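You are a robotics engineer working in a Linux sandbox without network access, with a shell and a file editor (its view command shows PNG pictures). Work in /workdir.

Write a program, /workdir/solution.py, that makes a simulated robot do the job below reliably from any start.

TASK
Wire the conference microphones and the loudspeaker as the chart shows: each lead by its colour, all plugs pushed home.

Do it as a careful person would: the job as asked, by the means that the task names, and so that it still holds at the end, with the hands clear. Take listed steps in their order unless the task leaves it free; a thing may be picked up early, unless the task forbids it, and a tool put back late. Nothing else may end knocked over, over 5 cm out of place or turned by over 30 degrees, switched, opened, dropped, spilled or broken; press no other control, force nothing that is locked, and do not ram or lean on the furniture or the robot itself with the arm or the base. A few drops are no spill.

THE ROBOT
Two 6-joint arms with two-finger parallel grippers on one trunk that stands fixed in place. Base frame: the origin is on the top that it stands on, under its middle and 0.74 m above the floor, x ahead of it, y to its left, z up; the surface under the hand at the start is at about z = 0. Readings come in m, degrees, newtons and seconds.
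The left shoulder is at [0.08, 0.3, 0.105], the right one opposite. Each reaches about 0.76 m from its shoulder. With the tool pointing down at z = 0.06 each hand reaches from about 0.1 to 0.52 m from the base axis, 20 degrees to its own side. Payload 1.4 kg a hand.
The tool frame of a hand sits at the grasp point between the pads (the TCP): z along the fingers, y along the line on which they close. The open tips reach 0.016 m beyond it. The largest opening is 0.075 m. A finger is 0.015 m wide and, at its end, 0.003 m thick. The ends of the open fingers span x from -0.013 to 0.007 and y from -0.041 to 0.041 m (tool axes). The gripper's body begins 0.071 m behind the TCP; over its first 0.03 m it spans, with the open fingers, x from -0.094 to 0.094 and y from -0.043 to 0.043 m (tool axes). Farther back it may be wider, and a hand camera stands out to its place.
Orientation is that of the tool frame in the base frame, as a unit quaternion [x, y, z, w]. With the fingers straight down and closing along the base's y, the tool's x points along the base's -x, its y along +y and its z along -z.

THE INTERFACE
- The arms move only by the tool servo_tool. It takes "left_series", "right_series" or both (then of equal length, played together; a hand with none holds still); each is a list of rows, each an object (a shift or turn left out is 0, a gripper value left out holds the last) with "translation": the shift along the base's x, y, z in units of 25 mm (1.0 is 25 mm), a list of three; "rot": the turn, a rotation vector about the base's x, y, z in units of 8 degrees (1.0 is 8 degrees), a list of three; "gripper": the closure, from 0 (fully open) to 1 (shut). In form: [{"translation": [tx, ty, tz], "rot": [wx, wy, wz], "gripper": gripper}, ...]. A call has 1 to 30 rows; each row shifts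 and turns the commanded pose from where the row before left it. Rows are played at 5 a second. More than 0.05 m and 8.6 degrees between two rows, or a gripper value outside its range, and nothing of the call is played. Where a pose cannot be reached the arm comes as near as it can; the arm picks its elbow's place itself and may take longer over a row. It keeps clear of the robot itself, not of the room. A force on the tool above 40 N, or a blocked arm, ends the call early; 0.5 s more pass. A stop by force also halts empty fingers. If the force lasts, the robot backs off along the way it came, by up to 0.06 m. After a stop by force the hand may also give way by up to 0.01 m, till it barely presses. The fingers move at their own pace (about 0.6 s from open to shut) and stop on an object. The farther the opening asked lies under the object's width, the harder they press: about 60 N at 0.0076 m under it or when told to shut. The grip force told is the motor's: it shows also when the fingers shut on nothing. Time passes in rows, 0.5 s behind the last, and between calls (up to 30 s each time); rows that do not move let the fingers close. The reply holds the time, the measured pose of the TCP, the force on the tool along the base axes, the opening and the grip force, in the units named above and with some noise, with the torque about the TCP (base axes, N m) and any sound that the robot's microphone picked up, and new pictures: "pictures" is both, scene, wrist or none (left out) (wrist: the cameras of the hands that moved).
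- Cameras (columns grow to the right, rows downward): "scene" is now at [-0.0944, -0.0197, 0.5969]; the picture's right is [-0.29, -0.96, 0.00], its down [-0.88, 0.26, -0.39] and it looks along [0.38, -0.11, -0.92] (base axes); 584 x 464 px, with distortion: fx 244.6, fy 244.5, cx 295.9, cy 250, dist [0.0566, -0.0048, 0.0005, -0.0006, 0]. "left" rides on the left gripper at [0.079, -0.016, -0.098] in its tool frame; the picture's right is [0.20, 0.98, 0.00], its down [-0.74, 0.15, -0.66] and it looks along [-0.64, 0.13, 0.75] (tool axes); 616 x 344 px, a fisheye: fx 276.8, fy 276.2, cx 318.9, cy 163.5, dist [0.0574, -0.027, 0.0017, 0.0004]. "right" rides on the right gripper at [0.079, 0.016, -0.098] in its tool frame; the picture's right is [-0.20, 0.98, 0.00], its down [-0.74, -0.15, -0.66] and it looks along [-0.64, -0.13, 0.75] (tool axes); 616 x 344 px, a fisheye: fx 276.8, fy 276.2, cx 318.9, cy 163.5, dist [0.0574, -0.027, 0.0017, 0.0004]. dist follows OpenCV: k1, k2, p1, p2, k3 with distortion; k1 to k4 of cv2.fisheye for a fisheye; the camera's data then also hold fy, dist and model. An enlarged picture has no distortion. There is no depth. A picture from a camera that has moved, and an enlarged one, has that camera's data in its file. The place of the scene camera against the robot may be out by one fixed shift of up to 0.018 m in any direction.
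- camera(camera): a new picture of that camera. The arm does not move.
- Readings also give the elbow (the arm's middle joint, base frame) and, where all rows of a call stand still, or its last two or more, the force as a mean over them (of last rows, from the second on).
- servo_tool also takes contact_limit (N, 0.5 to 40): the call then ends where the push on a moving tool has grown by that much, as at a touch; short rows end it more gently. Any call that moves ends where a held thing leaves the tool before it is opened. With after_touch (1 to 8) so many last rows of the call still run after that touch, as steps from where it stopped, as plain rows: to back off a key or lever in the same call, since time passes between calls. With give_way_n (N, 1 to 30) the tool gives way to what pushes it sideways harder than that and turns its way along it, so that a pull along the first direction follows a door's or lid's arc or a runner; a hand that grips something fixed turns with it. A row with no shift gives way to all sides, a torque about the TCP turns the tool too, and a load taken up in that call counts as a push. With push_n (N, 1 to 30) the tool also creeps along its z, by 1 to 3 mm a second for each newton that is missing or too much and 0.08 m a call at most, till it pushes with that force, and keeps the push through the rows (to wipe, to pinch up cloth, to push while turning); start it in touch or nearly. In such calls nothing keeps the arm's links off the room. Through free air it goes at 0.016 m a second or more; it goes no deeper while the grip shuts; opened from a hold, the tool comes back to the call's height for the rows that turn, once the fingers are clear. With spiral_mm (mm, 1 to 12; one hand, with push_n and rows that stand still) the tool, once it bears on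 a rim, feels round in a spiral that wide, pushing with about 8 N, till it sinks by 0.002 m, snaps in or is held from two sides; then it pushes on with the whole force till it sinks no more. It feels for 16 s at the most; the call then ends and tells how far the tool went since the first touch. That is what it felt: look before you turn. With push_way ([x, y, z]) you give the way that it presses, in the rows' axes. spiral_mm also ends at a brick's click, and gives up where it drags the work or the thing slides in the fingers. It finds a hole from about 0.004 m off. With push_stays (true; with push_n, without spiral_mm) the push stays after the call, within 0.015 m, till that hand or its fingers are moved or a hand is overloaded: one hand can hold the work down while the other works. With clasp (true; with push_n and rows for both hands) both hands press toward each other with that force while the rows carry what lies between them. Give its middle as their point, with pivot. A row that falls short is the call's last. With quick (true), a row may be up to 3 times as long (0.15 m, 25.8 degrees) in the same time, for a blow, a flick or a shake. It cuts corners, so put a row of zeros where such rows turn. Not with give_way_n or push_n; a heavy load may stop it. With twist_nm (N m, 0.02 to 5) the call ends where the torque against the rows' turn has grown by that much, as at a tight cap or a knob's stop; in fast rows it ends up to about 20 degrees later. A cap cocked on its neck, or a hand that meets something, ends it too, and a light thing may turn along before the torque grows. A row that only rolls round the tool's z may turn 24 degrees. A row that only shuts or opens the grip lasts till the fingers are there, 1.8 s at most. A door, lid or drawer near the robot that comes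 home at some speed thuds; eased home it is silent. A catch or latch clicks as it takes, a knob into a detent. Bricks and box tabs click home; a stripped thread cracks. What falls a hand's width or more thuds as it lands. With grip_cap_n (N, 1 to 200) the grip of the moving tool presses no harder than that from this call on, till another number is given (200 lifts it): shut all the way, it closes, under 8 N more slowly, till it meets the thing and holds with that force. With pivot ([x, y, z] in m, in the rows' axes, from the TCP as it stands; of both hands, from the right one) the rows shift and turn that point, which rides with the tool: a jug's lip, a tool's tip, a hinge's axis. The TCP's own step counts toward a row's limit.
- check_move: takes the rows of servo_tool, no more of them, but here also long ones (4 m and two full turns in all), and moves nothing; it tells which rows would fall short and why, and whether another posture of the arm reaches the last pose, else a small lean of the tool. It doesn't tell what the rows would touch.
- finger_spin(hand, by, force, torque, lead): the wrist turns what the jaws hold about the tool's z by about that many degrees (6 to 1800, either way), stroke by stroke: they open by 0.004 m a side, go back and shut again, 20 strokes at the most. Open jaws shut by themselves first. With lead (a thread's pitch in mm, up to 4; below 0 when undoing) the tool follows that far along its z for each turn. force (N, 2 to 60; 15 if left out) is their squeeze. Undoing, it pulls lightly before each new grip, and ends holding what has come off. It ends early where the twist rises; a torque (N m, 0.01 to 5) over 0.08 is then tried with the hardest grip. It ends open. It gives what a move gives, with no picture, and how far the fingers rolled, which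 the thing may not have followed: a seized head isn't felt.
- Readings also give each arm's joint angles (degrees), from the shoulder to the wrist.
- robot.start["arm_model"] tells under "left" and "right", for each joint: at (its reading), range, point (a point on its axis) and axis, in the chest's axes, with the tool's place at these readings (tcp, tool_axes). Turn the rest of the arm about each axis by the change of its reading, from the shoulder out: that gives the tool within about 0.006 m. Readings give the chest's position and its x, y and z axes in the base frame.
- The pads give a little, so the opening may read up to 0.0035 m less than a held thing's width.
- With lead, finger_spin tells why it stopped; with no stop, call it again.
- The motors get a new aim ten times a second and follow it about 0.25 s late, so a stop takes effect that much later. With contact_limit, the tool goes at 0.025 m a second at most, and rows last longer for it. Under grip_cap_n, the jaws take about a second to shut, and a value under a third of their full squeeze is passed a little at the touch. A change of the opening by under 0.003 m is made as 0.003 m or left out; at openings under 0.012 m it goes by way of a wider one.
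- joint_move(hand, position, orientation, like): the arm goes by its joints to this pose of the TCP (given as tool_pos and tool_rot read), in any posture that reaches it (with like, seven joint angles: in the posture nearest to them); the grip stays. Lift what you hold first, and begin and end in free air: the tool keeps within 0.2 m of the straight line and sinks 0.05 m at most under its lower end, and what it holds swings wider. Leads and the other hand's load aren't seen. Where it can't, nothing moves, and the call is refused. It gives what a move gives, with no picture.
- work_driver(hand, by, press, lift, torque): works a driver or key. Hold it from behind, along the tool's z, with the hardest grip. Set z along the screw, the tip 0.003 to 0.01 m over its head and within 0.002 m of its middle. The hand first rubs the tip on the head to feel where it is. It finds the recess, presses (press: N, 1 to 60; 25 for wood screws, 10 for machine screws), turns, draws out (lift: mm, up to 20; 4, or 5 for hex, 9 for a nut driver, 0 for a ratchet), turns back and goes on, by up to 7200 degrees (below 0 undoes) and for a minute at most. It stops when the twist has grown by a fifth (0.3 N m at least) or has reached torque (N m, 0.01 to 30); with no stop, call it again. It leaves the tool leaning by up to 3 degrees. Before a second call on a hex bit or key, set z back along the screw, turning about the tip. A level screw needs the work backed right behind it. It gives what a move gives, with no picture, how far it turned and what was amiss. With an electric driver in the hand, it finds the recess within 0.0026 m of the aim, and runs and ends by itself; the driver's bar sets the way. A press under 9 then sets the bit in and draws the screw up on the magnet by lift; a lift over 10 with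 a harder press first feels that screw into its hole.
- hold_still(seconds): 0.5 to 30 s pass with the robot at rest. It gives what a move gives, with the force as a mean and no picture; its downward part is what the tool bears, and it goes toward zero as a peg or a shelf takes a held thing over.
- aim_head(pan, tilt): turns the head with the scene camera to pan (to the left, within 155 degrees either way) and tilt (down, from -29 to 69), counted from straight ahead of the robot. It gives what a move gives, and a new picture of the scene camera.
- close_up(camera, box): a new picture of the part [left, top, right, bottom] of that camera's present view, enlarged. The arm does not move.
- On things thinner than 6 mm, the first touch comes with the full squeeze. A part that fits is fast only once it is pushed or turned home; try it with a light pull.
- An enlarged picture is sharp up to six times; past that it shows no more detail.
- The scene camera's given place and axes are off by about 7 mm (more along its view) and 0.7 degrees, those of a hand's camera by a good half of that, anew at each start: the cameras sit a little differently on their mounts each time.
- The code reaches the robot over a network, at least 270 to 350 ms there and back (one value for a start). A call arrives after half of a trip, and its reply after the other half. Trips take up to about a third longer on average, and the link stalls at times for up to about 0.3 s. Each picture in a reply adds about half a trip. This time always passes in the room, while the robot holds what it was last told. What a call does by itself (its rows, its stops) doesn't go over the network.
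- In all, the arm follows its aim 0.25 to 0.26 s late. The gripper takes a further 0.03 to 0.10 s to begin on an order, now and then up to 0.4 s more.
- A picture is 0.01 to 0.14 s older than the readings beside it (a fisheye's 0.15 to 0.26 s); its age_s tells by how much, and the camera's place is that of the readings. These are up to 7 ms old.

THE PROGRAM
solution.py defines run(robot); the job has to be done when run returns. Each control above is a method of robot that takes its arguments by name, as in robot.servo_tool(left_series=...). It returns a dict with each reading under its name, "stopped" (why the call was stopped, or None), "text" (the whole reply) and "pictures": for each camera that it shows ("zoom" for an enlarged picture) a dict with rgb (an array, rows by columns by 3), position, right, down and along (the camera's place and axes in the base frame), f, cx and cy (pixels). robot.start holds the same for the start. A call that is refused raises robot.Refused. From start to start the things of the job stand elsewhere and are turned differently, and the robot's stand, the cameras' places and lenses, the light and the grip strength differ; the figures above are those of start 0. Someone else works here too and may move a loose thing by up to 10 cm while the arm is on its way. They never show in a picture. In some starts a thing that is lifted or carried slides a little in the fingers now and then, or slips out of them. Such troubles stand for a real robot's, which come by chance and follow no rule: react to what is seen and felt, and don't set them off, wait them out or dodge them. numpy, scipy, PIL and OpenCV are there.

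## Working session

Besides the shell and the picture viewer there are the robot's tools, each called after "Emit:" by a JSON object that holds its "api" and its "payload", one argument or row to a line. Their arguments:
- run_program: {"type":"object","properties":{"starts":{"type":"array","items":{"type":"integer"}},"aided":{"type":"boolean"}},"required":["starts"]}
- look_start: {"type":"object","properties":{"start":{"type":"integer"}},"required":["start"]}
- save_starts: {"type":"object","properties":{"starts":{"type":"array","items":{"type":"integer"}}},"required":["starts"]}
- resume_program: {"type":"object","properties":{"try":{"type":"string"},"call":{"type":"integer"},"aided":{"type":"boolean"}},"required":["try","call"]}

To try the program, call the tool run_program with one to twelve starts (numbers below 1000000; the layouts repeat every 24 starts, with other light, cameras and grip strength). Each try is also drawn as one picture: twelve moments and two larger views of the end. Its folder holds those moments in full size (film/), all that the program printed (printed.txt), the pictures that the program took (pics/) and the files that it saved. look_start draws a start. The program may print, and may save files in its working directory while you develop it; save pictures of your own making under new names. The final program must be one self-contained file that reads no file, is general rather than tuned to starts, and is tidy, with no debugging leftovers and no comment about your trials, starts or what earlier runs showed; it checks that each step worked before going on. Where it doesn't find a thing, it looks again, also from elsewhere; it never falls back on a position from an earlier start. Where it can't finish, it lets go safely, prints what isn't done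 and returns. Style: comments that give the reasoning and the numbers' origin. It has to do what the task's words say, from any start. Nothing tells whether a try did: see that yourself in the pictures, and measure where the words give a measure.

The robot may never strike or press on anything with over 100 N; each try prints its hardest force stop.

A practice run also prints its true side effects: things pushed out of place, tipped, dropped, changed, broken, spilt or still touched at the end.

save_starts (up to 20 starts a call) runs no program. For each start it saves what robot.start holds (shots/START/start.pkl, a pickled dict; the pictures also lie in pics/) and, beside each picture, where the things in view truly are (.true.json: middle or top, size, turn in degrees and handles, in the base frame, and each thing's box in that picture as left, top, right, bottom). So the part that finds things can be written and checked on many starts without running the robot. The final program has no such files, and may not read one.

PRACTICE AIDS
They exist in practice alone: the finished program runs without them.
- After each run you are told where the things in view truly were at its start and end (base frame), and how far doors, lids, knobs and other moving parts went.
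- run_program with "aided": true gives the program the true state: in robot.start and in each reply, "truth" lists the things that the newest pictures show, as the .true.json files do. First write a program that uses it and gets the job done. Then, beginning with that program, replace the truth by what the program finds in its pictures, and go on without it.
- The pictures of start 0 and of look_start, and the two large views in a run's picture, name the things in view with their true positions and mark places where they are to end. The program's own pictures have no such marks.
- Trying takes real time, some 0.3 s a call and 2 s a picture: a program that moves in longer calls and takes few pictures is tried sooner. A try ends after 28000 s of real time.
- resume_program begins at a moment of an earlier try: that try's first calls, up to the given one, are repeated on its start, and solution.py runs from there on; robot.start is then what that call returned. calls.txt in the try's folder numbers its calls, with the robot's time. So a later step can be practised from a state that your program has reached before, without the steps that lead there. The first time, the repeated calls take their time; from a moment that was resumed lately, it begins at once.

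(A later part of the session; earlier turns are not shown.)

```bash
cd /workdir && cat src/60_bench.py src/70_plan.py
```

```text
# ------------------------------------------------------------------------------------------------
# What stands on the table, and ways for the arms between it
# ------------------------------------------------------------------------------------------------

# In a unit's frame: a microphone's gooseneck with its head, as balls, and the loudspeaker's tower.
GOOSENECK = np.array([(77, 0, z, 7) for z in range(5, 120, 16)]
                     + [(72, 0, 135, 7), (66, 0, 152, 7), (56, 0, 178, 16)]) * MM
TOWER = np.array([(32, -52, 0), (92, 52, 110)]) * MM
MAST = np.array([(-0.15, -0.04, 0), (0.01, 0.04, 0.7)])  # carries the head; in the base frame


def box(pose, corners):
    """The middle and the half sizes of a box between two corners."""
    low, high = np.asarray(corners)
    return pose @ shift(*(low + high) / 2), (high - low) / 2


class Bench:
    """The things that the arms have to keep clear of."""

    def __init__(self):
        self.units = make_units()
        self.head_fix = np.eye(4)  # the head camera's error, as far as it is known
        self.row = None  # a frame on the table under the middle of the units, x toward the chart
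        self.plugged = {}  # (unit, socket) -> colour
        self.clutter = np.zeros((0, 3))  # points on the leads that lie about
        self.arms = []  # the balls of arms that stand in the way

    def beside(self, *arms):
        bench = copy(self)
        bench.arms = list(arms)
        return bench

    def socket(self, key):
        return self.units[key[0]].socket(key[1])

    def mark_row(self):
        spots = np.array([unit.pose[:3, 3] for unit in self.units.values()])
        along = np.linalg.svd(spots - spots.mean(0))[2][0]
        along *= np.sign(along @ sum(unit.pose[:3, Y] for unit in self.units.values()))
        self.row = shift(*spots.mean(0)[:2]) @ turn(Z, np.arctan2(-along[X], along[Y]))

    def correct(self, error):
        """Shift all that the head camera has shown, and will show."""
        self.head_fix = shift(*error) @ self.head_fix
        for unit in self.units.values():
            unit.pose = shift(*error) @ unit.pose

    def casings(self):
        return [box(unit.pose, [(UNIT_FRONT, -unit.width / 2, -UNIT_HEIGHT),
                                (UNIT_BACK, unit.width / 2, 0)]) for unit in self.units.values()]

    def boxes(self):
        chart = box(self.row @ CHART_FOOT, [(0, -0.24, 0), (0.1, 0.25, 0.32)])
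        wall = box(self.row, [(0.30, -2, 0), (1, 2, 2)])
        return self.casings() + [box(self.units["SPEAKER"].pose, TOWER), chart, wall,
                                 box(np.eye(4), MAST)]

    def balls(self):
        """The goosenecks, and the plugs that are in, with the upright part of their cables."""
        stub = np.array([(0, 0, z, 11) for z in (12, 30, 48)]) * MM
        groups = [(unit.pose, GOOSENECK) for unit in self.units.values() if "OUT" in unit.sockets]
        groups += [(self.socket(key), stub) for key in self.plugged]
        return (np.vstack([place(pose, balls[:, :3]) for pose, balls in groups]),
                np.concatenate([balls[:, 3] for _, balls in groups]))

    def clearance(self, balls, table=True):
        """The narrowest gap between an arm's balls and the table with all that stands on it."""
        centres, radii = balls
        gaps = table * [centres[..., Z]] + [box_distance(centres, *each) for each in self.boxes()]
        return np.min([(np.min(gaps, 0) - radii).min(-1), ball_clearance(balls, self.balls())]
                      + [ball_clearance(balls, arm) - 0.02 for arm in self.arms], 0)


def rest_joints(hand, yaw=0.0, out=0.22, height=0.33, pitch=50 * DEG):
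    """An arm folded up over its base: above all on the table, and out of the head camera's way."""
    return joints_for(hand, shift(*ARM_BASE[hand][:2]) @ turn(Z, yaw) @ shift(out, 0, height)
                      @ turn(Y, np.pi - pitch))


def plan_route(hand, start, goal, room, pace):
    """A path of joint angles along which `room` (joint angles -> metres to spare) stays ample.

    It is the shortest way through some random postures between the two ends and the folded arm;
    a leg is only checked once a shortest way would use it.
    """
    ends = np.array([start, goal])
    end_points, end_room = tool_pose(hand, ends)[:, :3, 3], room(ends)
    for wanted, count in ((0.03, 120), (0.02, 200), (0.008, 300)):
        def free(q):  # near an end that has little room, less will have to do
            away = length(tool_pose(hand, q)[:, None, :3, 3] - end_points)
            return room(q) > np.minimum((end_room - 4 * MM + 0.1 * away).min(1), wanted)

        mix = RANDOM.dirichlet([0.6, 0.6, 0.35], count)
        nodes = mix @ [start, goal, rest_joints(hand)]
        nodes[:, 0] = mix[:, :2] @ ends[:, 0] / mix[:, :2].sum(1)
        nodes += RANDOM.normal(size=nodes.shape) * RANDOM.uniform(0, 20 * DEG, (count, 1))
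        nodes = np.vstack([ends, nodes[free(nodes) & (joint_room(nodes) > 2 * DEG)]])
        weighted = nodes * [0.4, 0.4, 0.35, 0.25, 0.2, 0.08]  # each joint's lever, in metres
        legs = length(weighted[:, None] - weighted) + 0.01
        for _ in range(count):
            before = dijkstra(legs, indices=1, return_predecessors=True)[1]
            if before[0] < 0:
                break
            path, node = [], 0
            while node != 1:
                a, b = nodes[node], nodes[before[node]]
                if not free(joint_line(hand, a, b, 0.012, 3 * DEG)).all():
                    legs[node, before[node]] = legs[before[node], node] = 0
                    break
                path.append(joint_line(hand, a, b, pace))
                node = before[node]
            else:
                return np.vstack(path)
    raise Setback(f"there is no free way for the {hand} arm")
# ------------------------------------------------------------------------------------------------
# Choosing grips and places.  Many choices are drawn up, each gets a cost, and the cheapest is taken.
# ------------------------------------------------------------------------------------------------

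# From where a hand first looks, in its tool frame: the arms may be 0.03 m off, and against each
# other 0.045 m.  The shift to the camera's side keeps the goal near the middle of the picture.
STAND_OFF = shift(0.02, 0, -0.062)
LOOK_OPENING, NEAR_OPENING = 0.06, 0.034
BETWEEN_ARMS = np.array([0.25, 0.0])  # where both hands reach best
LEASH = 0.22  # a cable is 0.325 m long; 0.03 m at each end runs straight on, the rest is slack
TAIL = np.array([PLUG_TAIL - 0.03, 0, 0])  # where that straight end stops
DANGLE = 0.32  # how far below the fingers the lead's other plug ends
DETOUR = 14  # the cost of laying a plug down and picking it up again; an easy step costs 0 to 2
LINE_OF_SIGHT = np.array([-0.57, 0, 0.82])  # from a hand's camera to its fingertips
# A plug that is home, in its socket's frame: nose down, its y toward the front.
SEATED = shift(z=PLUG_FACE) @ turn(Y, 90 * DEG) @ turn(X, -90 * DEG)
# Plans stay this far inside the joints' ranges, to leave room for steering by sight.  A straight
# elbow and a wrist swayed by a right angle steer badly, so they get more.
SPARE_LOW, SPARE_HIGH = np.array([[6, 6, 22, 7, 14, 8], [6, 6, 6, 7, 14, 8]]) * DEG


def grasp(lean, along, depth):
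    """The tool's pose in a plug's frame, the jaws closing along the plug's y.

    At a `lean` of 0 the fingers come straight down on the lying plug, the camera over its cable;
    at 90 degrees they come from behind, at -90 from the front.  The point `along` the plug's axis
    lies `depth` behind the middle of the fingertips.
    """
    return shift(x=along) @ turn(Y, np.pi - lean) @ shift(z=depth - FINGERTIP[0, Z])


def plugging_grasp(pitch):
    """By the wide faces, so that the hand leans toward the front by `pitch` when the plug is in."""
    return turn(X, 90 * DEG) @ grasp(90 * DEG + pitch, 0, 6 * MM)


def nose_grasp(plug, lean):
    """By the nose, as deep as leaves the fingers' edges a little room before the plug's body."""
    grasps = grasp(lean, 0, 3 * MM * np.abs(np.cos(lean)))
    edges = place(grasps, np.array([(5, 0, 16), (-5, 0, 16), (-13, 0, 8)]) * MM)
    room = 6 * MM if plug.is_round else 4.5 * MM - 2 * MM * np.abs(np.cos(lean))
    return shift(x=PLUG_FACE + room - edges[..., X].min(-1)) @ grasps


def improve(rough_costs, fine_costs, middle, spread):
    """The lowest cost and its row of numbers, sought at random and then round the best ones.

    `fine_costs` take long to work out, and are only added where the rough ones leave a chance.
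    """
    samples, costs = np.zeros((0, len(middle))), np.zeros(0)
    for share in np.geomspace(0.6, 0.1, 7):
        if len(samples):
            new = RANDOM.normal(RANDOM.choice(samples, 600), share * spread)
        else:
            new = RANDOM.normal(middle, spread, (15000, len(middle)))
        rough = rough_costs(new)
        best = np.argsort(rough)[:min(np.isfinite(rough).sum(), 200 if len(samples) else 600)]
        if len(best):
            samples = np.vstack([samples, new[best]])
            costs = np.r_[costs, rough[best] + fine_costs(new[best])]
            best = np.argsort(costs)[:min(np.isfinite(costs).sum(), 12)]
            samples, costs = samples[best], costs[best]
    return (costs[0], samples[0]) if len(samples) else (np.inf, middle)


def posture_cost(hand, tools):
    q = joints_for(hand, tools)
    spare = np.minimum(q - JOINT_LOW - SPARE_LOW, JOINT_HIGH - SPARE_HIGH - q).min(-1)
    return np.where(spare > 0, 1 - ramp(spare, 0, 12 * DEG), np.inf)


def swollen(balls, points):
    """Balls that allow for a hand whose place at some point is known, but its turn only to 3°."""
    centres, radii = balls
    return centres, radii + 3 * DEG * length(centres - points[..., None, :])


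def stand_cost(bench, hand, tools, opening, by_sight=False):
    """How awkward tool poses are; infinite where out of reach or too near to something.

    A hand that is steered `by_sight` of what stands on the table may come much nearer to it.  If
    need be, a fingertip may slide down a casing's side.
    """
    costs = posture_cost(hand, tools)
    fine = np.isfinite(costs)
    balls = arm_balls(hand, joints_for(hand, tools[fine]), opening)
    if by_sight:
        balls = swollen(balls, place(tools[fine], [0, 0, FINGERTIP[0, Z]]))
    room = np.minimum(bench.clearance(balls, table=not by_sight) - (0 if by_sight else 0.015),
                      foot_clearance(hand, tools[fine]) - 0.01)
    room[(balls[0][..., Z] < balls[1] - 2 * MM).any(-1)] = -1
    costs[fine] += np.interp(room / MM, [-3, 3, 20], [8, 1.5, 0], left=np.inf)
    return costs


def approach_cost(bench, hand, tools, opening, by_sight=False):
    """The cost of standing at tool poses and of coming to them along the fingers."""
    return (stand_cost(bench, hand, tools, opening, by_sight)
            + stand_cost(bench, hand, tools @ STAND_OFF, LOOK_OPENING, by_sight))


def clutter_distance(points, clutter):
    return cKDTree(clutter[:, :2]).query(points[..., :2])[0]


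# -- picking up ----------------------------------------------------------------------------------

@dataclass
class Pick:
    cost: float
    hand: str
    part: str
    pose: np.ndarray  # of the plug
    grasp: np.ndarray
    opening: float


def plan_pick(bench, hand, plug, pose, onward, whim=0.0):
    """The best way for a hand to pick up a plug; `onward` gives the cost of going on with each part.

    On the body, leans round 20 degrees leave the nose free for the other hand; those round 165 are
    the same with the hand turned about.  On the nose, leans round -25 and 210 leave the body free.
    `whim` adds chance, so that a way that has failed is not tried for ever.
    """
    ends = place(pose, [(PLUG_TAIL, 0, 0), (plug.tip, 0, 0)])
    clutter = bench.clutter[line_distance(bench.clutter, *ends) > 0.015]
    picks = []
    for part, opening in (("body", 34), ("body", 25), ("nose", 30), ("boot", 20)):
        if part not in onward:
            continue
        leans = ([*range(-40, 1, 8), *range(198, 231, 6)] if part == "nose"
                 else [*range(-30, 61, 10), *range(150, 211, 10)])
        quarter, tilt, lean = choices(range(4), range(-24, 25, 12), leans)
        if part == "nose":
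            grasps = nose_grasp(plug, lean * DEG)
            costs = np.minimum(np.abs(lean + 25), np.abs(lean - 210)) / 10
        else:
            grasps = grasp(lean * DEG, (-1 if part == "body" else -20) * MM, 3.5 * MM)
            costs = np.minimum(np.abs(lean - 20), np.abs(lean - 165) + 30) / 20
        grasps = turn(X, (90 * quarter + tilt) * DEG) @ grasps
        jaws = place(pose @ grasps, grid(0, np.linspace(-1, 1, 7) * opening / 2, 16) * MM)
        costs += (approach_cost(bench, hand, pose @ grasps, opening * MM, True) + onward[part]
                  + 4 * ramp(clutter_distance(jaws, clutter).min(1), 8 * MM, 2 * MM)
                  + np.abs(tilt) / 10 + (opening < 30) + whim * RANDOM.random(len(lean)))
        picks.append(Pick(costs.min(), hand, part, pose, grasps[costs.argmin()], opening * MM))
    return cheapest(picks)


def cheapest(options):
    return min(options, key=lambda option: option.cost)


# -- plugging in ---------------------------------------------------------------------------------

def plugging_costs(bench, hand, plug, key, grasps):
    """The ways round that a plug may sit in a socket, and their costs (rows) for some grasps."""
    seats = SEATED @ turn(X, plug.alike * DEG)
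    local = seats[:, None] @ grasps
    aside = np.abs(np.arctan2(local[..., Y, Z], local[..., X, Z])).ravel()
    tools = bench.socket(key) @ local.reshape(-1, 4, 4)
    above = shift(z=plug.tip - PLUG_FACE + 0.01) @ tools
    costs = (approach_cost(bench, hand, above, 2 * PLUG_RADIUS, True)
             + stand_cost(bench, hand, tools, 2 * PLUG_RADIUS, True)
             + np.where(aside < 55 * DEG, aside / (20 * DEG), np.inf))  # it steers by the label
    return seats, costs.reshape(len(seats), -1)


def plan_seat(bench, hand, plug, key, held):
    """The pose in a socket's frame in which a hand can put the plug that it holds."""
    seats, costs = plugging_costs(bench, hand, plug, key, inverse(held))
    # With the plug further from the fingers' line, the camera would not see into the socket.
    if costs.min() == np.inf or not 0.3 < held[X, X] < 0.88 or held[Z, X] < 0:
        raise Setback(f"the {hand} hand cannot plug in with this grip")
    return seats[costs.argmin()]


def plan_plugging(bench, hand, plug, key):
    """The cost and the best grasp for plugging into a socket.

    The more the hand leans, the further it is from the goosenecks and the loudspeaker's tower, but
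    the flatter is its camera's view of the socket.  A grasp may come out 3 degrees steeper.
    """
    pitches = np.arange(30, 55, 3)
    grasps = plugging_grasp(pitches * DEG)
    costs = plugging_costs(bench, hand, plug, key, grasps)[1].min(0) + (pitches - 30) / 10
    costs = (costs[1:] + costs[:-1]) / 2
    return costs.min(), grasps[1 + costs.argmin()]


def plan_waiting(bench, helper, held, key, work):
    """The tool pose in which the helper holds a lead's other plug while the worker is at `work`.

    That is well within the cable's reach, its tail toward the socket, and over the bare table.
    """
    worker, tail = OTHER[helper], place(bench.socket(key) @ SEATED, TAIL)
    back = shift(*0.05 * UP - 0.06 * bench.row[:3, X]) @ work
    crowded = bench.beside(*(arm_balls(worker, joints_for(worker, tool), NEAR_OPENING)
                             for tool in (work, back)))

    def tools_for(samples):
        x, y, z, yaw, pitch, roll = samples.T
        yaw = yaw + np.arctan2(y - ARM_BASE[helper][Y], x - ARM_BASE[helper][X])
        return shift(x, y, z) @ turn(Z, yaw) @ turn(Y, np.pi - pitch) @ turn(Z, roll)

    def rough_costs(samples):
        tools = tools_for(samples)
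        poses = tools @ held
        way = place(poses, TAIL) - tail
        return (posture_cost(helper, tools) + np.abs(poses[:, Z, 3] - 0.09) / 0.04
                + np.interp(length(way), [0.12, 0.15, 0.2], [0, 1, 8], right=np.inf)
                - 1.5 * (poses[:, :3, X] * way).sum(1) / length(way)
                + 3 * ramp(way @ bench.row[:3, X], -0.08, -0.03)
                + 3 * ramp(line_clearance(work, tail, tail + way), 0.03, 0))

    cost, best = improve(rough_costs, lambda s: stand_cost(crowded, helper, tools_for(s), 0.01),
                         np.r_[tail[:2] - 0.1 * bench.row[:2, X], 0.12, 0, 45 * DEG, 0],
                         np.r_[0.12, 0.15, 0.04, 25 * DEG, 25 * DEG, 60 * DEG])
    if cost == np.inf:
        raise Setback(f"the {helper} hand has no place to wait")
    return tools_for(best)


# -- passing from hand to hand -------------------------------------------------------------------

def hands_clear(grasp_a, grasps_b):
    """Whether two hands on one plug keep clear of each other, either of them open."""
    def bulk(grasps, opening):
        centres, radii = hand_balls(opening)
        return swollen((place(grasps, centres), radii), np.zeros(3))

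    return np.all([ball_clearance(bulk(grasp_a, a), bulk(grasps_b, b)) > -1 * MM
                   for a, b in ((0.016, NEAR_OPENING), (NEAR_OPENING, 0.008))], 0)


@dataclass
class Meeting:
    cost: float
    pose: np.ndarray = None  # of the plug
    grasps: dict = None  # by hand


def plan_meeting(bench, plug, worker, hold, vice, anchor, near):
    """Where the worker, with the grasp `hold`, and the helper, with `vice`, can share a plug.

    The plug stays about level with the worker above it: the cable then hangs down out of the way.
    Staying low and `near` where the lead lies disturbs it least.  If the cable is fast at an
    `anchor`, its length is a hard limit, and the worker's camera must not get behind it.  The
    cameras should look down, as the table is a plainer background than the room.
    """
    helper = OTHER[worker]
    vices = turn(X, plug.alike * DEG) @ vice
    vices = vices[hands_clear(hold, vices)]
    if not len(vices):
        return Meeting(np.inf)
    wrist_up = np.arctan2(-hold[Y, Z], -hold[Z, Z])

    def meetings(samples):
        side, x, y, z, yaw, dip, roll = samples.T
        # Halfway between straight across and straight at the helper's base suits both arms.
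        yaw = yaw + np.arctan2(ARM_BASE[helper][Y] - y, (ARM_BASE[helper][X] - x) / 2)
        poses = shift(x, y, z) @ turn(Z, yaw) @ turn(Y, dip) @ turn(X, wrist_up + roll)
        return poses, {helper: vices[np.int_(side % 1 * len(vices))], worker: hold}

    def rough_costs(samples):
        poses, grasps = meetings(samples)
        costs = length(samples[:, 5:]) / (30 * DEG) + np.abs(poses[:, Z, 3] - 0.12) / 0.04
        for hand, each in grasps.items():
            tools = poses @ each
            costs += posture_cost(hand, tools) + ramp(tools[:, Z, :3] @ LINE_OF_SIGHT, -0.1, 0.5)
        if anchor is None:
            return costs + np.maximum(length(place(poses, TAIL) - near) - 0.14, 0) / 0.05
        cable = line_clearance(poses @ hold, poses[:, :3, 3], anchor)
        return (costs + 5 * ramp(cable, 0.05, 0) + np.interp(
            length(place(poses, TAIL) - anchor), [0.14, LEASH - 0.02, LEASH], [0, 1, 3], right=np.inf))

    def fine_costs(samples):
        poses, grasps = meetings(samples)
        return sum(approach_cost(bench, hand, poses @ each, NEAR_OPENING)
                   for hand, each in grasps.items())

    middle = BETWEEN_ARMS if anchor is None else (BETWEEN_ARMS + anchor[:2]) / 2
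    cost, best = improve(rough_costs, fine_costs, np.r_[0, middle, 0.16, 0, 0, 0],
                         np.r_[0.5, 0.07, 0.09, 0.04, 35 * DEG, 22 * DEG, 35 * DEG])
    return Meeting(cost, *meetings(best))


def plan_regrip(bench, plug, worker, hold, final, anchor, near):
    """The two meetings by which the worker changes from the grasp `hold` to the `final` one.

    The helper best comes in line with the nose and takes it by its narrow sides.
    """
    lowest, best = np.inf, None
    for slant, quarter in itertools.product((0, 35, -35, 60), [0] if plug.is_round else [0, 1]):
        cost = abs(slant) / 20 + quarter
        if cost + 4 < lowest:  # else it could not be much better
            vice = turn(X, quarter * 90 * DEG) @ nose_grasp(plug, (slant - 90) * DEG)
            both = [plan_meeting(bench, plug, worker, each, vice, anchor, near)
                    for each in (hold, final)]
            cost += both[0].cost + both[1].cost
            if cost < lowest:
                lowest, best = cost, both
    if best is None:
        raise Setback("the hands cannot meet")
    return best


# -- laying down ---------------------------------------------------------------------------------

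def lying_cost(bench, hand, poses, grasps):
    """How badly plugs lie for being picked up with one of some grasps.

    A plug never lands just as it is meant to, so it needs room round it and may be turned.
    """
    ends = place(poses, [TAIL, -TAIL])
    costs = 4 * ramp(bench.clearance((ends, np.zeros(2)), table=False), 0.06, 0.01)
    for spring in (-25, 0, 25):
        costs += np.min([np.minimum(stand_cost(bench, hand, poses @ turn(Z, spring * DEG) @ each,
                                               NEAR_OPENING, True), 4) for each in grasps], 0)
    return costs


def plan_lay_down(bench, hand, plug, held, near, anchor):
    """The tool pose that lays a held plug down near a point, so that it is easy to take again."""
    corners = np.vstack([place(held, plug.corners), *fingers(FINGER_CORNERS, NEAR_OPENING)])
    again = [grasp(20 * DEG, 0, 0), turn(X, np.pi) @ grasp(165 * DEG, 0, 0)]

    def tools_for(samples):
        x, y, yaw, lean = samples.T
        tools = shift(x, y) @ turn(Z, yaw) @ turn(Y, np.pi - lean)
        return shift(z=3 * MM - place(tools, corners)[..., Z].min(-1)) @ tools

    def rough_costs(samples):
        tools = tools_for(samples)
        poses = tools @ held
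        costs = (length((poses[:, :3, 3] - near)[:, :2]) / 0.04 + 5 * np.abs(poses[:, Z, X])
                 + 4 * ramp(clutter_distance(poses[:, :3, 3], bench.clutter), 0.05, 0.01)
                 + posture_cost(hand, tools) + 9 * ramp(np.abs(samples[:, 3]), 28 * DEG, 40 * DEG))
        if anchor is not None:  # the further from it, the less the cable lifts the plug's tail
            costs += np.interp(length(place(poses, TAIL) - anchor), [0.1, LEASH - 0.03, LEASH],
                               [4, 0, 3], right=np.inf)
        return costs

    def fine_costs(samples):
        tools = tools_for(samples)
        poses = tools @ held
        lying = shift(*poses[:, :2, 3].T, PLUG_RADIUS) @ turn(Z, heading(poses))
        return (approach_cost(bench, hand, shift(z=0.03) @ tools, NEAR_OPENING)
                + lying_cost(bench, hand, lying, again))

    cost, best = improve(rough_costs, fine_costs, np.r_[near[:2], 0, 0],
                         np.r_[0.07, 0.07, 2, 25 * DEG])
    if cost == np.inf:
        raise Setback("there is no place to lay the plug down")
    return tools_for(best)


def plan_lay_out(bench, worker, plug, near):
    """Tool poses on a quarter circle, by which the worker lays a dangling lead out straight.

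    The other plug lands on a clear spot, its nose toward the helper.  The hand starts out pitched
    forward, as it has to be at that height, and ends fingers down with its camera leading.
    """
    helper = OTHER[worker]
    grasps = [nose_grasp(plug, -20 * DEG), turn(X, np.pi) @ nose_grasp(plug, 210 * DEG)]
    shares = np.linspace(0, 1, 5)[:, None]

    def landings(samples):
        x, y, yaw = np.transpose(samples)
        return shift(x, y, PLUG_RADIUS) @ turn(Z, yaw)

    def arcs(samples):
        poses, angles = landings(samples), shares * 80 * DEG
        x, y, _ = np.moveaxis((poses @ shift(x=-DANGLE * np.sin(angles)))[..., :3, 3], -1, 0)
        yaw = np.arctan2(y - ARM_BASE[worker][Y], x - ARM_BASE[worker][X])
        roll = np.clip(wrap(yaw[-1] - heading(poses)), -90 * DEG, 90 * DEG)
        return (shift(x, y, DANGLE * np.cos(angles) + 0.04 * (shares == 0)) @ turn(Z, yaw)
                @ turn(Y, np.pi - 60 * DEG * (1 - shares ** 2)) @ turn(Z, roll))

    def rough_costs(samples):
        spots = landings(samples)[:, :3, 3]
        return (posture_cost(worker, arcs(samples)).mean(0) + length((spots - near)[:, :2]) / 0.1
                + 5 * ramp(clutter_distance(spots, bench.clutter), 0.08, 0.01))

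    def fine_costs(samples):
        return (sum(stand_cost(bench, worker, tools, 2 * PLUG_RADIUS) for tools in arcs(samples))
                + lying_cost(bench, helper, landings(samples), grasps))

    cost, best = improve(rough_costs, fine_costs,
                         np.r_[BETWEEN_ARMS, np.sign(ARM_BASE[helper][Y]) * 90 * DEG],
                         np.r_[0.06, 0.1, 30 * DEG])
    if cost == np.inf:
        raise Setback("there is no place to lay the lead out")
    return arcs([best])[:, 0], landings(best)[:3, 3]
```

```bash
cd /workdir && cat src/40_fit.py src/50_units.py src/55_chart.py
```

```text
# ------------------------------------------------------------------------------------------------
# Finding a known shape's pose by laying its outline on the edges in a picture
# ------------------------------------------------------------------------------------------------

@dataclass
class Fit:
    pose: np.ndarray
    support: float  # the share of the visible outline that lies on a fitting edge; less if little shows


def hidden(view, points, solids):
    """Which points lie behind one of some convex solids, each given by its corners."""
    result = np.zeros(len(points), bool)
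    for corners in solids:
        faces = ConvexHull(corners).equations
        at_eye = faces[:, :3] @ view.eye + faces[:, 3]
        change = (points - view.eye) @ faces[:, :3].T
        crossing = -at_eye / np.where(change == 0, 1e-12, change)
        enters = np.where(change < 0, crossing, 0).max(1)
        leaves = np.where(change >= 0, crossing, 1).min(1)
        result |= enters < leaves
    return result


def within(pixels, corners):
    """Which pixels lie inside a convex polygon."""
    across = (np.roll(corners, -1, axis=0) - corners)[:, ::-1] * [1, -1]
    sides = pixels @ across.T - (corners * across).sum(1)
    return (sides >= 0).all(1) | (sides <= 0).all(1)


def along_loop(view, pose, loop, spacing=0.8 * MM):
    """Evenly spaced points round a convex loop, and their outward directions in the picture."""
    loop = np.vstack([loop, loop[:1]])
    pixels = view.pixels(place(pose, loop))
    sides = np.diff(pixels, axis=0)
    ends = np.r_[0, np.cumsum(length(sides))]
    marks = np.arange(0.1, ends[-1], max(spacing * view.scale(pose[:3, 3]), 1.5))
    side = np.searchsorted(ends, marks) - 1
    normals = sides[side, ::-1] * [1, -1] / length(sides[side])[:, None]
    normals *= np.sign(((pixels[side] - pixels.mean(0)) * normals).sum())
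    return np.column_stack([np.interp(marks, ends, column) for column in loop.T]), normals


def find_edges(view, shape, pixels, normals, painted, reach, side):
    """The best edge across each outline point, up to `reach` pixels off, and its worth (0 to 1).

    Where a shape is `painted`, its `contrast` rates whether the colours `side` pixels to each side
    suit it.  Bare metal mirrors the room, so there any edge will do.  So does paint that is seen at
    a glancing angle, which is why an edge of the wrong colours still counts for something.
    """
    steps = np.arange(-reach - side - 1, reach + side + 2)
    across = pixels[:, None] + steps[:, None] * normals[:, None]
    along = normals[:, None, ::-1] * [1, -1]
    colours = np.mean([sample(view.rgb, across + k * along) for k in (-1.5, 0, 1.5)], 0)
    # The root gives edges in the shade their due; on that scale, grain has slopes under 1.5.
    slope = length(ndimage.gaussian_filter1d(20 * np.sqrt(colours + 5), 1.0, axis=1, order=1))
    colours = ndimage.gaussian_filter1d(colours, 0.8, axis=1)
    suits = shape.contrast(colours[:, :-2 * side], colours[:, 2 * side:])
    worth = np.where(painted[:, None], 0.3 + 0.7 * suits, 1)
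    steps, slope = steps[side:-side], slope[:, side:-side]
    peaks = slope >= ndimage.maximum_filter1d(slope, 3, axis=1)
    merit = peaks * np.sqrt(slope) * worth * (1 - 0.4 * (steps / reach) ** 2)
    best, each = merit[:, 1:-1].argmax(1) + 1, np.arange(len(pixels))
    before, at, after = (slope[each, best + k] for k in (-1, 0, 1))
    fraction = np.clip((after - before) / np.maximum(4 * at - 2 * before - 2 * after, 0.1), -1, 1)
    return (pixels + (steps[best] + fraction)[:, None] * normals,
            (worth * peaks)[each, best] * ramp(at, 1.5, 4))


def fit_outline(view, shape, guess, doubt, reach, covers=(), expected=None, axes=np.eye(4)):
    """Move a shape from `guess` until its outline lies on edges, sought up to `reach` metres off.

    `doubt` says how far (three shifts in mm and three turns in degrees, along `axes`) the pose may
    be from what is `expected`; it settles what the picture leaves open.  `covers` are solids that
    may hide parts of the outline.
    """
    expected = guess if expected is None else expected
    leeway = np.kron(np.eye(2), axes[:3, :3].T @ expected[:3, :3])
    leeway /= (np.array(doubt) * np.repeat([MM, DEG], 3))[:, None]
    prior = leeway.T @ leeway
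    vector = to_vector(inverse(expected) @ guess)
    scale = view.scale(guess[:3, 3])
    close = max(1.0, 0.15 * MM * scale)  # in pixels: how well the shapes are known
    side = max(3, int(MM * scale))  # clear of an edge's blur and of its rounded rim
    for span in np.geomspace(max(reach * scale, 3 * close), 3 * close, 6):
        pose = expected @ from_vector(vector)
        points, normals, painted = shape.outline(view, pose)
        pixels = view.pixels(place(pose, points))
        seen = view.shows(pixels) & ~hidden(view, place(pose, points), covers)
        if np.sum(seen & painted) < 20:
            return Fit(guess, 0.0)
        points, normals, painted = points[seen], normals[seen], painted[seen]
        edges, worth = find_edges(view, shape, pixels[seen], normals, painted, int(span), side)
        worth[~painted] *= worth[painted].mean()  # metal alone does not tell whose plug it is

        def misses(trial):
            pixels = view.pixels(place(expected @ from_vector(trial), points))
            return ((pixels - edges) * normals).sum(1)

        for _ in range(3):  # Gauss-Newton, with stray edges weighed down
            miss = misses(vector)
            slopes = np.column_stack([misses(vector + step) - miss for step in 1e-5 * np.eye(6)])
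            slopes /= 1e-5
            scatter = span / 3
            weights = worth / (scatter ** 2 + miss ** 2) * (np.abs(miss) < span)
            vector = vector - np.linalg.solve((slopes.T * weights) @ slopes + prior,
                                              (slopes.T * weights) @ miss + prior @ vector)
    on_edge = worth / (1 + (misses(vector) / (1.5 * close)) ** 2)
    support = np.average(on_edge, weights=1 + painted) * ramp(seen.mean(), 0, 0.5)
    return Fit(expected @ from_vector(vector), support)


def locate(view, shape, guesses, doubt, reach, covers=(), axes=np.eye(4)):
    """The best fit of a shape that is turned like one of the guesses and within `reach` of it.

    Each guess's outline is slid over the picture; the few places where the colours on its two
    sides suit best are then fitted.
    """
    step = 1.5 * MM
    scale = view.scale(guesses[0][:3, 3])
    soft = cv2.GaussianBlur(view.rgb, (0, 0), 0.3 * step * scale)
    steps = np.arange(-round(reach / step), round(reach / step) + 1) * step
    slides = grid(steps, steps, 0)
    starts = []
    for guess in guesses:
        points, normals, painted = shape.outline(view, guess)
        if painted.sum() < 20:
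            continue
        points, normals = points[painted][::2], normals[painted][::2]
        pixels = view.pixels(place(guess, points)) + scale * slides[..., None, :2]
        inside, outside = (sample(soft, pixels + way * step * scale * normals) for way in (-1, 1))
        merit = (shape.contrast(inside, outside) * view.shows(pixels)).mean(-1)
        peaks = (merit == ndimage.maximum_filter(merit, 5)) & (merit > 0.1)
        starts += [(value, guess, slide) for value, slide in zip(merit[peaks], slides[peaks])]
    tries = 5 + len(guesses) // 20
    fits = [fit_outline(view, shape, shift(*view.pose[:3, :3] @ slide) @ guess, doubt, 2 * step,
                        covers, guess, axes)
            for _, guess, slide in sorted(starts, key=lambda start: -start[0])[:tries]]
    return max(fits, key=lambda fit: fit.support, default=Fit(guesses[0], 0.0))


def guesses_round(view, pose, depths, swings=(0,)):
    """A pose, also nearer and further (mm), and swung about the line of sight (degrees)."""
    middle = pose[:3, 3]
    ray = (middle - view.eye) / length(middle - view.eye)
    return np.array([from_vector(np.r_[middle + ray * depth * MM, ray * swing * DEG])
                     @ shift(*-middle) @ pose for depth in depths for swing in swings])


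# ------------------------------------------------------------------------------------------------
# The plugs.  A plug's frame sits in the middle of its body: x toward the nose, y across its wide
# face.  The sizes (mm) were measured in enlarged pictures and with the gripper.
# ------------------------------------------------------------------------------------------------

def block(back, front, width, height, rounding=0.0):
    """The corners of a box with rounded edges, in metres."""
    half = np.array([front - back, width, height]) / 2
    bulge = np.array([v for v in itertools.product(range(3), repeat=3) if 2 in v], float)
    corner = np.unique(half - rounding + rounding * bulge / length(bulge)[:, None], axis=0)
    signs = np.array(list(itertools.product((-1, 1), repeat=3)))
    return ((signs[:, None] * corner).reshape(-1, 3) + [(front + back) / 2, 0, 0]) * MM


def turned_part(*rings):
    """The corners of a round part, from its (x, radius) pairs, in metres."""
    angles = np.linspace(0, 2 * np.pi, 24, endpoint=False)
    return np.array([(x, r * np.cos(a), r * np.sin(a)) for x, r in rings for a in angles]) * MM


def tint(rgb, colour):
    """How strongly a pixel has a colour, whatever the light's strength: about 1 on a lead.

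    The grey room comes to 0.25 under the strongest colour casts, and a plug's face that is seen
    at a glancing angle fades to 0.5.
    """
    r, g, b = np.moveaxis(rgb / (rgb.sum(-1, keepdims=True) + 15), -1, 0)
    if colour == "red":
        return (r - g) / 0.48
    if colour == "blue":
        return (b - r) / 0.4
    if colour == "yellow":
        return (np.minimum(r, g) - b) / 0.33
    return 1 - ramp(np.ptp([r, g, b], axis=0), 0.12, 0.2)


PLUG_FACE, PLUG_TAIL, PLUG_RADIUS = 14.5 * MM, -24.4 * MM, 7.5 * MM  # the same on all plugs


class Plug:
    """The shape of a lead's plugs: a round jack on the white lead, flat ones on the others."""

    def __init__(self, colour, jaws=()):
        self.colour = colour
        self.jaws = jaws  # the fingers that hold it, as solids in its frame
        self.is_round = colour == "white"
        if self.is_round:
            self.body = turned_part((-14.5, 6.0), (-12.5, 7.5), (14.5, 7.5))
            self.nose = turned_part((14.5, 3.1), (42.2, 3.1), (43.7, 1.6))
        else:
            self.body = block(-14.5, 14.5, 17, 15, 2.15)
            self.nose = np.vstack([block(14.5, 25.3, 11.75, 8), block(25.3, 27.5, 11.15, 3.6)])
        self.boot = turned_part((-24.4, 3.2), (-14.5, 5.0))
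        self.corners = np.vstack([self.body, self.boot, self.nose])
        self.tip = self.nose[:, X].max()
        self.alike = np.arange(0, 360, 10 if self.is_round else 180)  # rolls that change nothing

    def turns(self, yaws, dips, rolls):
        """All combinations of some angles (degrees); a round plug looks the same at any roll."""
        yaw, dip, roll = choices(yaws, dips, [0] if self.is_round else rolls) * DEG
        return turn(Z, yaw) @ turn(Y, dip) @ turn(X, roll)

    def outline(self, view, pose):
        """Points on the outlines of body, boot and nose, their normals, and which are painted."""
        parts = [self.body, self.boot, self.nose]
        hulls = [cv2.convexHull(np.float32(view.pixels(place(pose, part))), returnPoints=False)
                 for part in parts]
        loops = [part[hull[:, 0]] for part, hull in zip(parts, hulls)]
        nose_on = place(inverse(pose), view.eye)[X] > PLUG_FACE
        pieces = []
        for part, loop in zip(parts, loops):
            points, normals = along_loop(view, pose, loop)
            outside = view.pixels(place(pose, points)) + 2 * normals
            free = points[:, X] > PLUG_TAIL + 0.1 * MM  # the cable goes on from there
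            free &= ~hidden(view, place(pose, points), [place(pose, jaw) for jaw in self.jaws])
            for other, other_loop in zip(parts, loops):
                # Where two parts overlap, only the step between metal and paint shows.
                if other is not part and (part if nose_on else other) is not self.nose:
                    free &= ~within(outside, view.pixels(place(pose, other_loop)))
            pieces.append((points[free], normals[free], np.full(free.sum(), part is not self.nose)))
        return tuple(np.concatenate(piece) for piece in zip(*pieces))

    def contrast(self, inside, outside):
        own, beyond = tint(inside, self.colour), tint(outside, self.colour)
        if not self.is_round:
            return ramp(own, 0.25, 0.5) * (1 - ramp(beyond / np.maximum(own, 0.25), 0.35, 0.75))
        # White is told by being lighter than its background, though its shaded side may be darker.
        step = np.log((inside.sum(-1) + 9) / (outside.sum(-1) + 9))
        return own * np.max([1 - beyond, ramp(step, 0, 0.25), 0.5 * ramp(-step, 0, 0.15)], 0)


def lead_mask(view, colour, scale):
    """The pixels that have a lead's colour; `scale` is the view's pixels to the metre."""
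    rgb = cv2.GaussianBlur(view.rgb, (0, 0), 1.0)
    mask = tint(rgb, colour) > 0.5
    if colour == "white":  # a white lead is some 1.5 times as light as the table round it
        light = rgb.mean(-1).astype(np.uint8)
        mask &= light > 1.2 * cv2.medianBlur(light, min(int(0.04 * scale), 120) * 2 + 1)
    return mask


def plug_spots(view, colour, scale):
    """The pixels at the middles of patches of a lead's colour that are too thick for its cable."""
    mask = ndimage.binary_closing(lead_mask(view, colour, scale),  # bridges glints on the edges
                                  iterations=int(1.5 * MM * scale) + 1)
    depth = ndimage.distance_transform_edt(mask)
    labels, count = ndimage.label(depth > 4 * MM * scale)
    spots = [ndimage.center_of_mass(depth ** 2, labels, label)[::-1]
             for label in range(1, count + 1) if np.sum(labels == label) < (0.04 * scale) ** 2]
    return np.reshape(spots, (-1, 2))


def fit_loose_plug(view, plug, pixel, level):
    """The pose of a plug that is seen at a pixel and rests on a level.

    Mostly it lies flat.  A cable that rises from it lifts its tail, and a twisted one rolls it.
    """
    def best_fit(dips, rolls, doubt):
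        poses = plug.turns(range(0, 360, 15), dips, rolls)
        heights = level - place(poses, plug.corners)[..., Z].min(1)
        poses[:, :3, 3] = view.at_height(pixel, heights[:, None])
        return locate(view, plug, poses, doubt, 4.5 * MM)

    flat = best_fit([0], [0], (20, 20, 1, 3, 3, 15))
    if not 0.3 < flat.support < 0.88:
        return flat
    return clearly_better(flat, best_fit((5, 25, 50, 80), (0, -30, 30), (20, 20, 1, 10, 10, 15)))


def clearly_better(likely, other):
    """Of two fits the likely one, unless the other is better by more than chance makes it."""
    return other if other.support > likely.support + 0.07 else likely


def seek_plug(view, plug, guess, covers, reach, enough):
    """A plug's pose close to a guess; the search widens until the support is `enough`."""
    doubt = (20, 20, 20, 5, 5, 5)
    guesses = guesses_round(view, guess, (0, -18, 18), (0, -10, 10))
    fit = locate(view, plug, guesses if reach > 0.02 else guesses[:1], doubt, reach, covers)
    if fit.support < 0.5:
        guesses = guesses_round(view, guess, range(-40, 41, 20), (0, -15, 15))
        fit = clearly_better(fit, locate(view, plug, guesses, doubt, 1.7 * reach, covers))
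    turns = plug.turns((0, -20, 20), range(-40, 41, 20), (0, -30, 30))
    for _ in range(3):
        if fit.support >= enough:
            break
        guesses = (guesses_round(view, fit.pose, (0, -18, 18))[:, None] @ turns).reshape(-1, 4, 4)
        turned = locate(view, plug, guesses, (20, 20, 20, 15, 15, 15), 0.009, covers)
        if clearly_better(fit, turned) is fit:
            break
        fit = turned
    return fit
# ------------------------------------------------------------------------------------------------
# The units.  A unit's frame sits on its top, in the middle of its row of sockets: x toward its
# back, y to the left.  The sizes were measured in enlarged pictures.
# ------------------------------------------------------------------------------------------------

UNIT_HEIGHT, UNIT_FRONT, UNIT_BACK = 42 * MM, -36.4 * MM, 93.6 * MM


def rounded_loop(depth, width, rounding):
    """A level rectangle with round corners; sizes in mm, points in metres."""
    angles = np.add.outer(np.arange(4) * 90, np.linspace(0.01, 89.99, 5)).ravel() * DEG
    circle = np.column_stack([np.cos(angles), np.sin(angles), 0 * angles])
    return (np.sign(circle) * (np.array([depth, width, 0]) / 2 - rounding) + rounding * circle) * MM


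PLATE = rounded_loop(26, 28, 3)  # the light grey plate round each socket
FLAT_HOLE, ROUND_HOLE = rounded_loop(12.5, 8.8, 0.1), rounded_loop(7.2, 7.2, 3.59)
LABEL = place(shift(UNIT_FRONT, 0, -21.1 * MM) @ turn(Y, 90 * DEG), rounded_loop(24, 92, 2.5))


@dataclass
class Unit:
    name: str
    width: float
    sockets: dict  # name -> (y, whether it is round), from left to right
    pose: np.ndarray = None

    def socket(self, name):
        return self.pose @ shift(y=self.sockets[name][0])

    def outline(self, view, pose):
        """The edges of what is light on the dark casing: the label, and the plates' two rims."""
        loops = [(LABEL, 1, 2 * MM)]
        for y, is_round in self.sockets.values():
            hole = ROUND_HOLE if is_round else FLAT_HOLE
            loops += [(PLATE + [0, y, 0], 1, 0.8 * MM), (hole + [0, y, 0], -1, 0.8 * MM)]
        pieces = []
        for loop, outward, spacing in loops:
            points, normals = along_loop(view, pose, loop, spacing)
            pieces.append((points, outward * normals, np.full(len(points), True)))
        return tuple(np.concatenate(piece) for piece in zip(*pieces))

    @staticmethod
    def contrast(inside, outside):
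        darker = ramp(np.log((inside.max(-1) + 3) / (outside.max(-1) + 3)), 0.05, 0.4)
        return darker * tint(outside, "white")


def make_units():
    in_and_out = {"IN": (34 * MM, False), "OUT": (-34 * MM, False)}
    units = [Unit("SPEAKER", 0.11, {"IN": (0.0, True)}),
             Unit("CONTROL", 0.17, {"SPEAKER": (56 * MM, True), "RECORD": (0.0, True),
                                    "MICS": (-56 * MM, False)})]
    units += [Unit(name, 0.12, in_and_out) for name in ("CHAIR", "GUEST", "CLERK")]
    return {unit.name: unit for unit in units}


def label_names(rgb, grey):
    """The units that a label's colour may stand for; `grey` is something grey in the same light.

    The limits are half of what the orange, the green and the purple label measure.
    """
    r, g, b = np.log((rgb + 3) / (grey + 3))
    greenness = g - (r + b) / 2
    if r - b > 0.6:
        return ["CHAIR"]
    if abs(greenness) > 0.1:
        return ["GUEST" if greenness > 0 else "CLERK"]
    return ["SPEAKER", "CONTROL"]


def plate_likeness(view, frame, xs, ys):
    """For a millimetre grid on a level: how much lighter than hole and surround a plate would be."""
    pixels = view.pixels(place(frame, grid(xs, ys, 0)))
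    light = np.log(cv2.GaussianBlur(sample(view.rgb, pixels).sum(-1), (0, 0), 0.8) + 9)

    def ring(radius):
        angles = np.linspace(0, 2 * np.pi, 16, endpoint=False)
        steps = np.rint(radius * np.column_stack([np.cos(angles), np.sin(angles)])).astype(int)
        return np.sort([np.roll(light, step, (0, 1)) for step in steps], 0)

    # The ranks allow for a cable across the plate and for the lettering in front of it.
    likeness = ring(10.5)[3:9].mean(0) - np.maximum(ring(2)[4:].mean(0), ring(21)[9])
    return likeness * view.shows(pixels, 10), light


def find_plates(view, middle, radius):
    """The poses of the free socket plates round a point, each up to quarter turns."""
    steps = np.arange(-radius, radius, MM)
    frame = shift(middle[X], middle[Y], UNIT_HEIGHT)
    likeness, light = plate_likeness(view, frame, steps, steps)
    labels, count = ndimage.label(likeness > 0.3)
    yaws = np.arange(0, 90, 2) * DEG
    corners = place(turn(Z, yaws), grid([-12, -10, 10, 12], [-12, -10, 10, 12], 0).reshape(-1, 3))
    plates = []
    for spot in ndimage.center_of_mass(likeness, labels, range(1, count + 1)):
        lit = sample(light, (corners[..., :2] + spot)[..., ::-1]).mean(1)
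        yaw = np.angle(np.sum(lit * np.exp(4j * yaws))) / 4
        plates.append(frame @ shift(*(np.array(spot) * MM - radius)) @ turn(Z, yaw))
    return plates


def colour_at(view, pose, points):
    return np.median(sample(view.rgb, view.pixels(place(pose, points.reshape(-1, 3)))), 0)


def sight_units(view, middle, radius, units):
    """(unit, fit) for whatever looks like a unit with a free socket near a point.

    Each plate is tried as each socket of each unit.  A try is right where the unit's other plates
    and its label are then found in their places.
    """
    label = grid(UNIT_FRONT, np.linspace(-41, 41, 21) * MM, np.array([-31, -30, -12, -11]) * MM)
    sightings = []
    for plate in find_plates(view, middle, radius):
        grey, dark = colour_at(view, plate, 0.7 * PLATE), colour_at(view, plate, 1.3 * PLATE)
        for unit, quarter in itertools.product(units, range(4)):
            for y, _ in unit.sockets.values():
                pose = plate @ turn(Z, quarter * 90 * DEG) @ shift(y=-y)
                corners = grid([UNIT_FRONT, 0.02], [-unit.width / 2, unit.width / 2], [-0.03, 0])
                if (place(inverse(pose), view.eye)[X] > -0.15  # its front would be turned away
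                        or not view.shows(view.pixels(place(pose, corners))).all()):
                    continue
                colour = colour_at(view, pose, label)
                if colour.max() > 1.1 * dark.max() and unit.name in label_names(colour, grey):
                    fit = fit_outline(view, unit, pose, (30, 30, 30, 0.01, 0.01, 8), 4 * MM)
                    if fit.support > 0.4:
                        sightings.append((unit, fit))
    return sightings


def best_sightings(sightings):
    """Name -> fit.  Of two that claim one spot, that which explains more plates is right."""
    chosen = {}
    for unit, fit in sorted(sightings, key=lambda s: -s[1].support ** 2 * len(s[0].sockets)):
        if unit.name not in chosen and all(gap(fit.pose, other.pose)[0] > 0.095
                                           for other in chosen.values()):
            chosen[unit.name] = fit
    return chosen
# ------------------------------------------------------------------------------------------------
# The chart.  It draws the row of units at half size, as dark boxes, and each lead as a line that
# hangs from one socket to another.  Its frame sits in the middle of the boxes, z up the sheet.
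# ------------------------------------------------------------------------------------------------

COLOURS = ("white", "red", "blue", "yellow")
CHART_SCALE, CHART_GAP, CHART_BOX_HEIGHT = 0.51, 16.5 * MM, 104 * MM  # measured in its picture
CHART_FOOT = shift(x=0.115) @ turn(Y, 30 * DEG)  # it leans back from just behind the row


class Chart:
    def __init__(self, units):
        """`units` stand in this order from left to right."""
        self.units = units
        edges = np.cumsum([0] + [CHART_SCALE * unit.width + CHART_GAP for unit in units])
        self.middles = (edges[-1] - edges[:-1] - edges[1:]) / 2

    def outline(self, view, pose):
        pieces = []
        for unit, middle in zip(self.units, self.middles):
            loop = rounded_loop(CHART_BOX_HEIGHT / MM, CHART_SCALE * unit.width / MM, 4)
            points, normals = along_loop(view, pose, place(shift(y=middle) @ turn(Y, 90 * DEG), loop),
                                         6 * MM)
            pieces.append((points, normals, np.full(len(points), True)))
        return tuple(np.concatenate(piece) for piece in zip(*pieces))

    @staticmethod
    def contrast(inside, outside):
        return ramp(np.log((outside.sum(-1) + 9) / (inside.sum(-1) + 9)), 0.1, 0.5)

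    def read(self, view, guess):
        """(unit, socket) -> colour: for each colour, the two sockets with most of it under them."""
        guesses = guesses_round(view, guess, (0, -25, 25), np.arange(-6, 7, 1.5))
        fit = locate(view, self, guesses, (40, 40, 40, 6, 6, 6), 0.06)
        if fit.support < 0.5:
            raise Setback("the chart is not in sight")
        keys = [(unit.name, name) for unit in self.units for name in unit.sockets]
        sockets = [middle + CHART_SCALE * y for unit, middle in zip(self.units, self.middles)
                   for y, _ in unit.sockets.values()]

        def under_sockets(ys, zs):
            strip = grid(0, ys, zs).reshape(-1, 3) * MM
            return sample(view.rgb, view.pixels(place(fit.pose @ shift(y=np.array(sockets)), strip)))

        wiring = {}
        for colour in COLOURS:
            if colour == "white":  # it shows best on its short way across the dark box
                strips = under_sockets(range(-5, 6), range(-49, -33))
                marked = strips.sum(-1) > 1.8 * np.percentile(strips.sum(-1), 30)
            else:  # wide enough to show a line's corner where a gooseneck hides its leg
                strips, marked = under_sockets(range(-17, 18), range(-110, -30)), True
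            areas = np.sum(marked & (tint(strips, colour) > 0.5), 1)
            wiring.update({keys[k]: colour for k in np.argsort(-areas)[:2] if areas[k] > 25})
        if len(wiring) < 2 * len(COLOURS):
            raise Setback("the chart's lines cannot be told apart")
        return wiring
```

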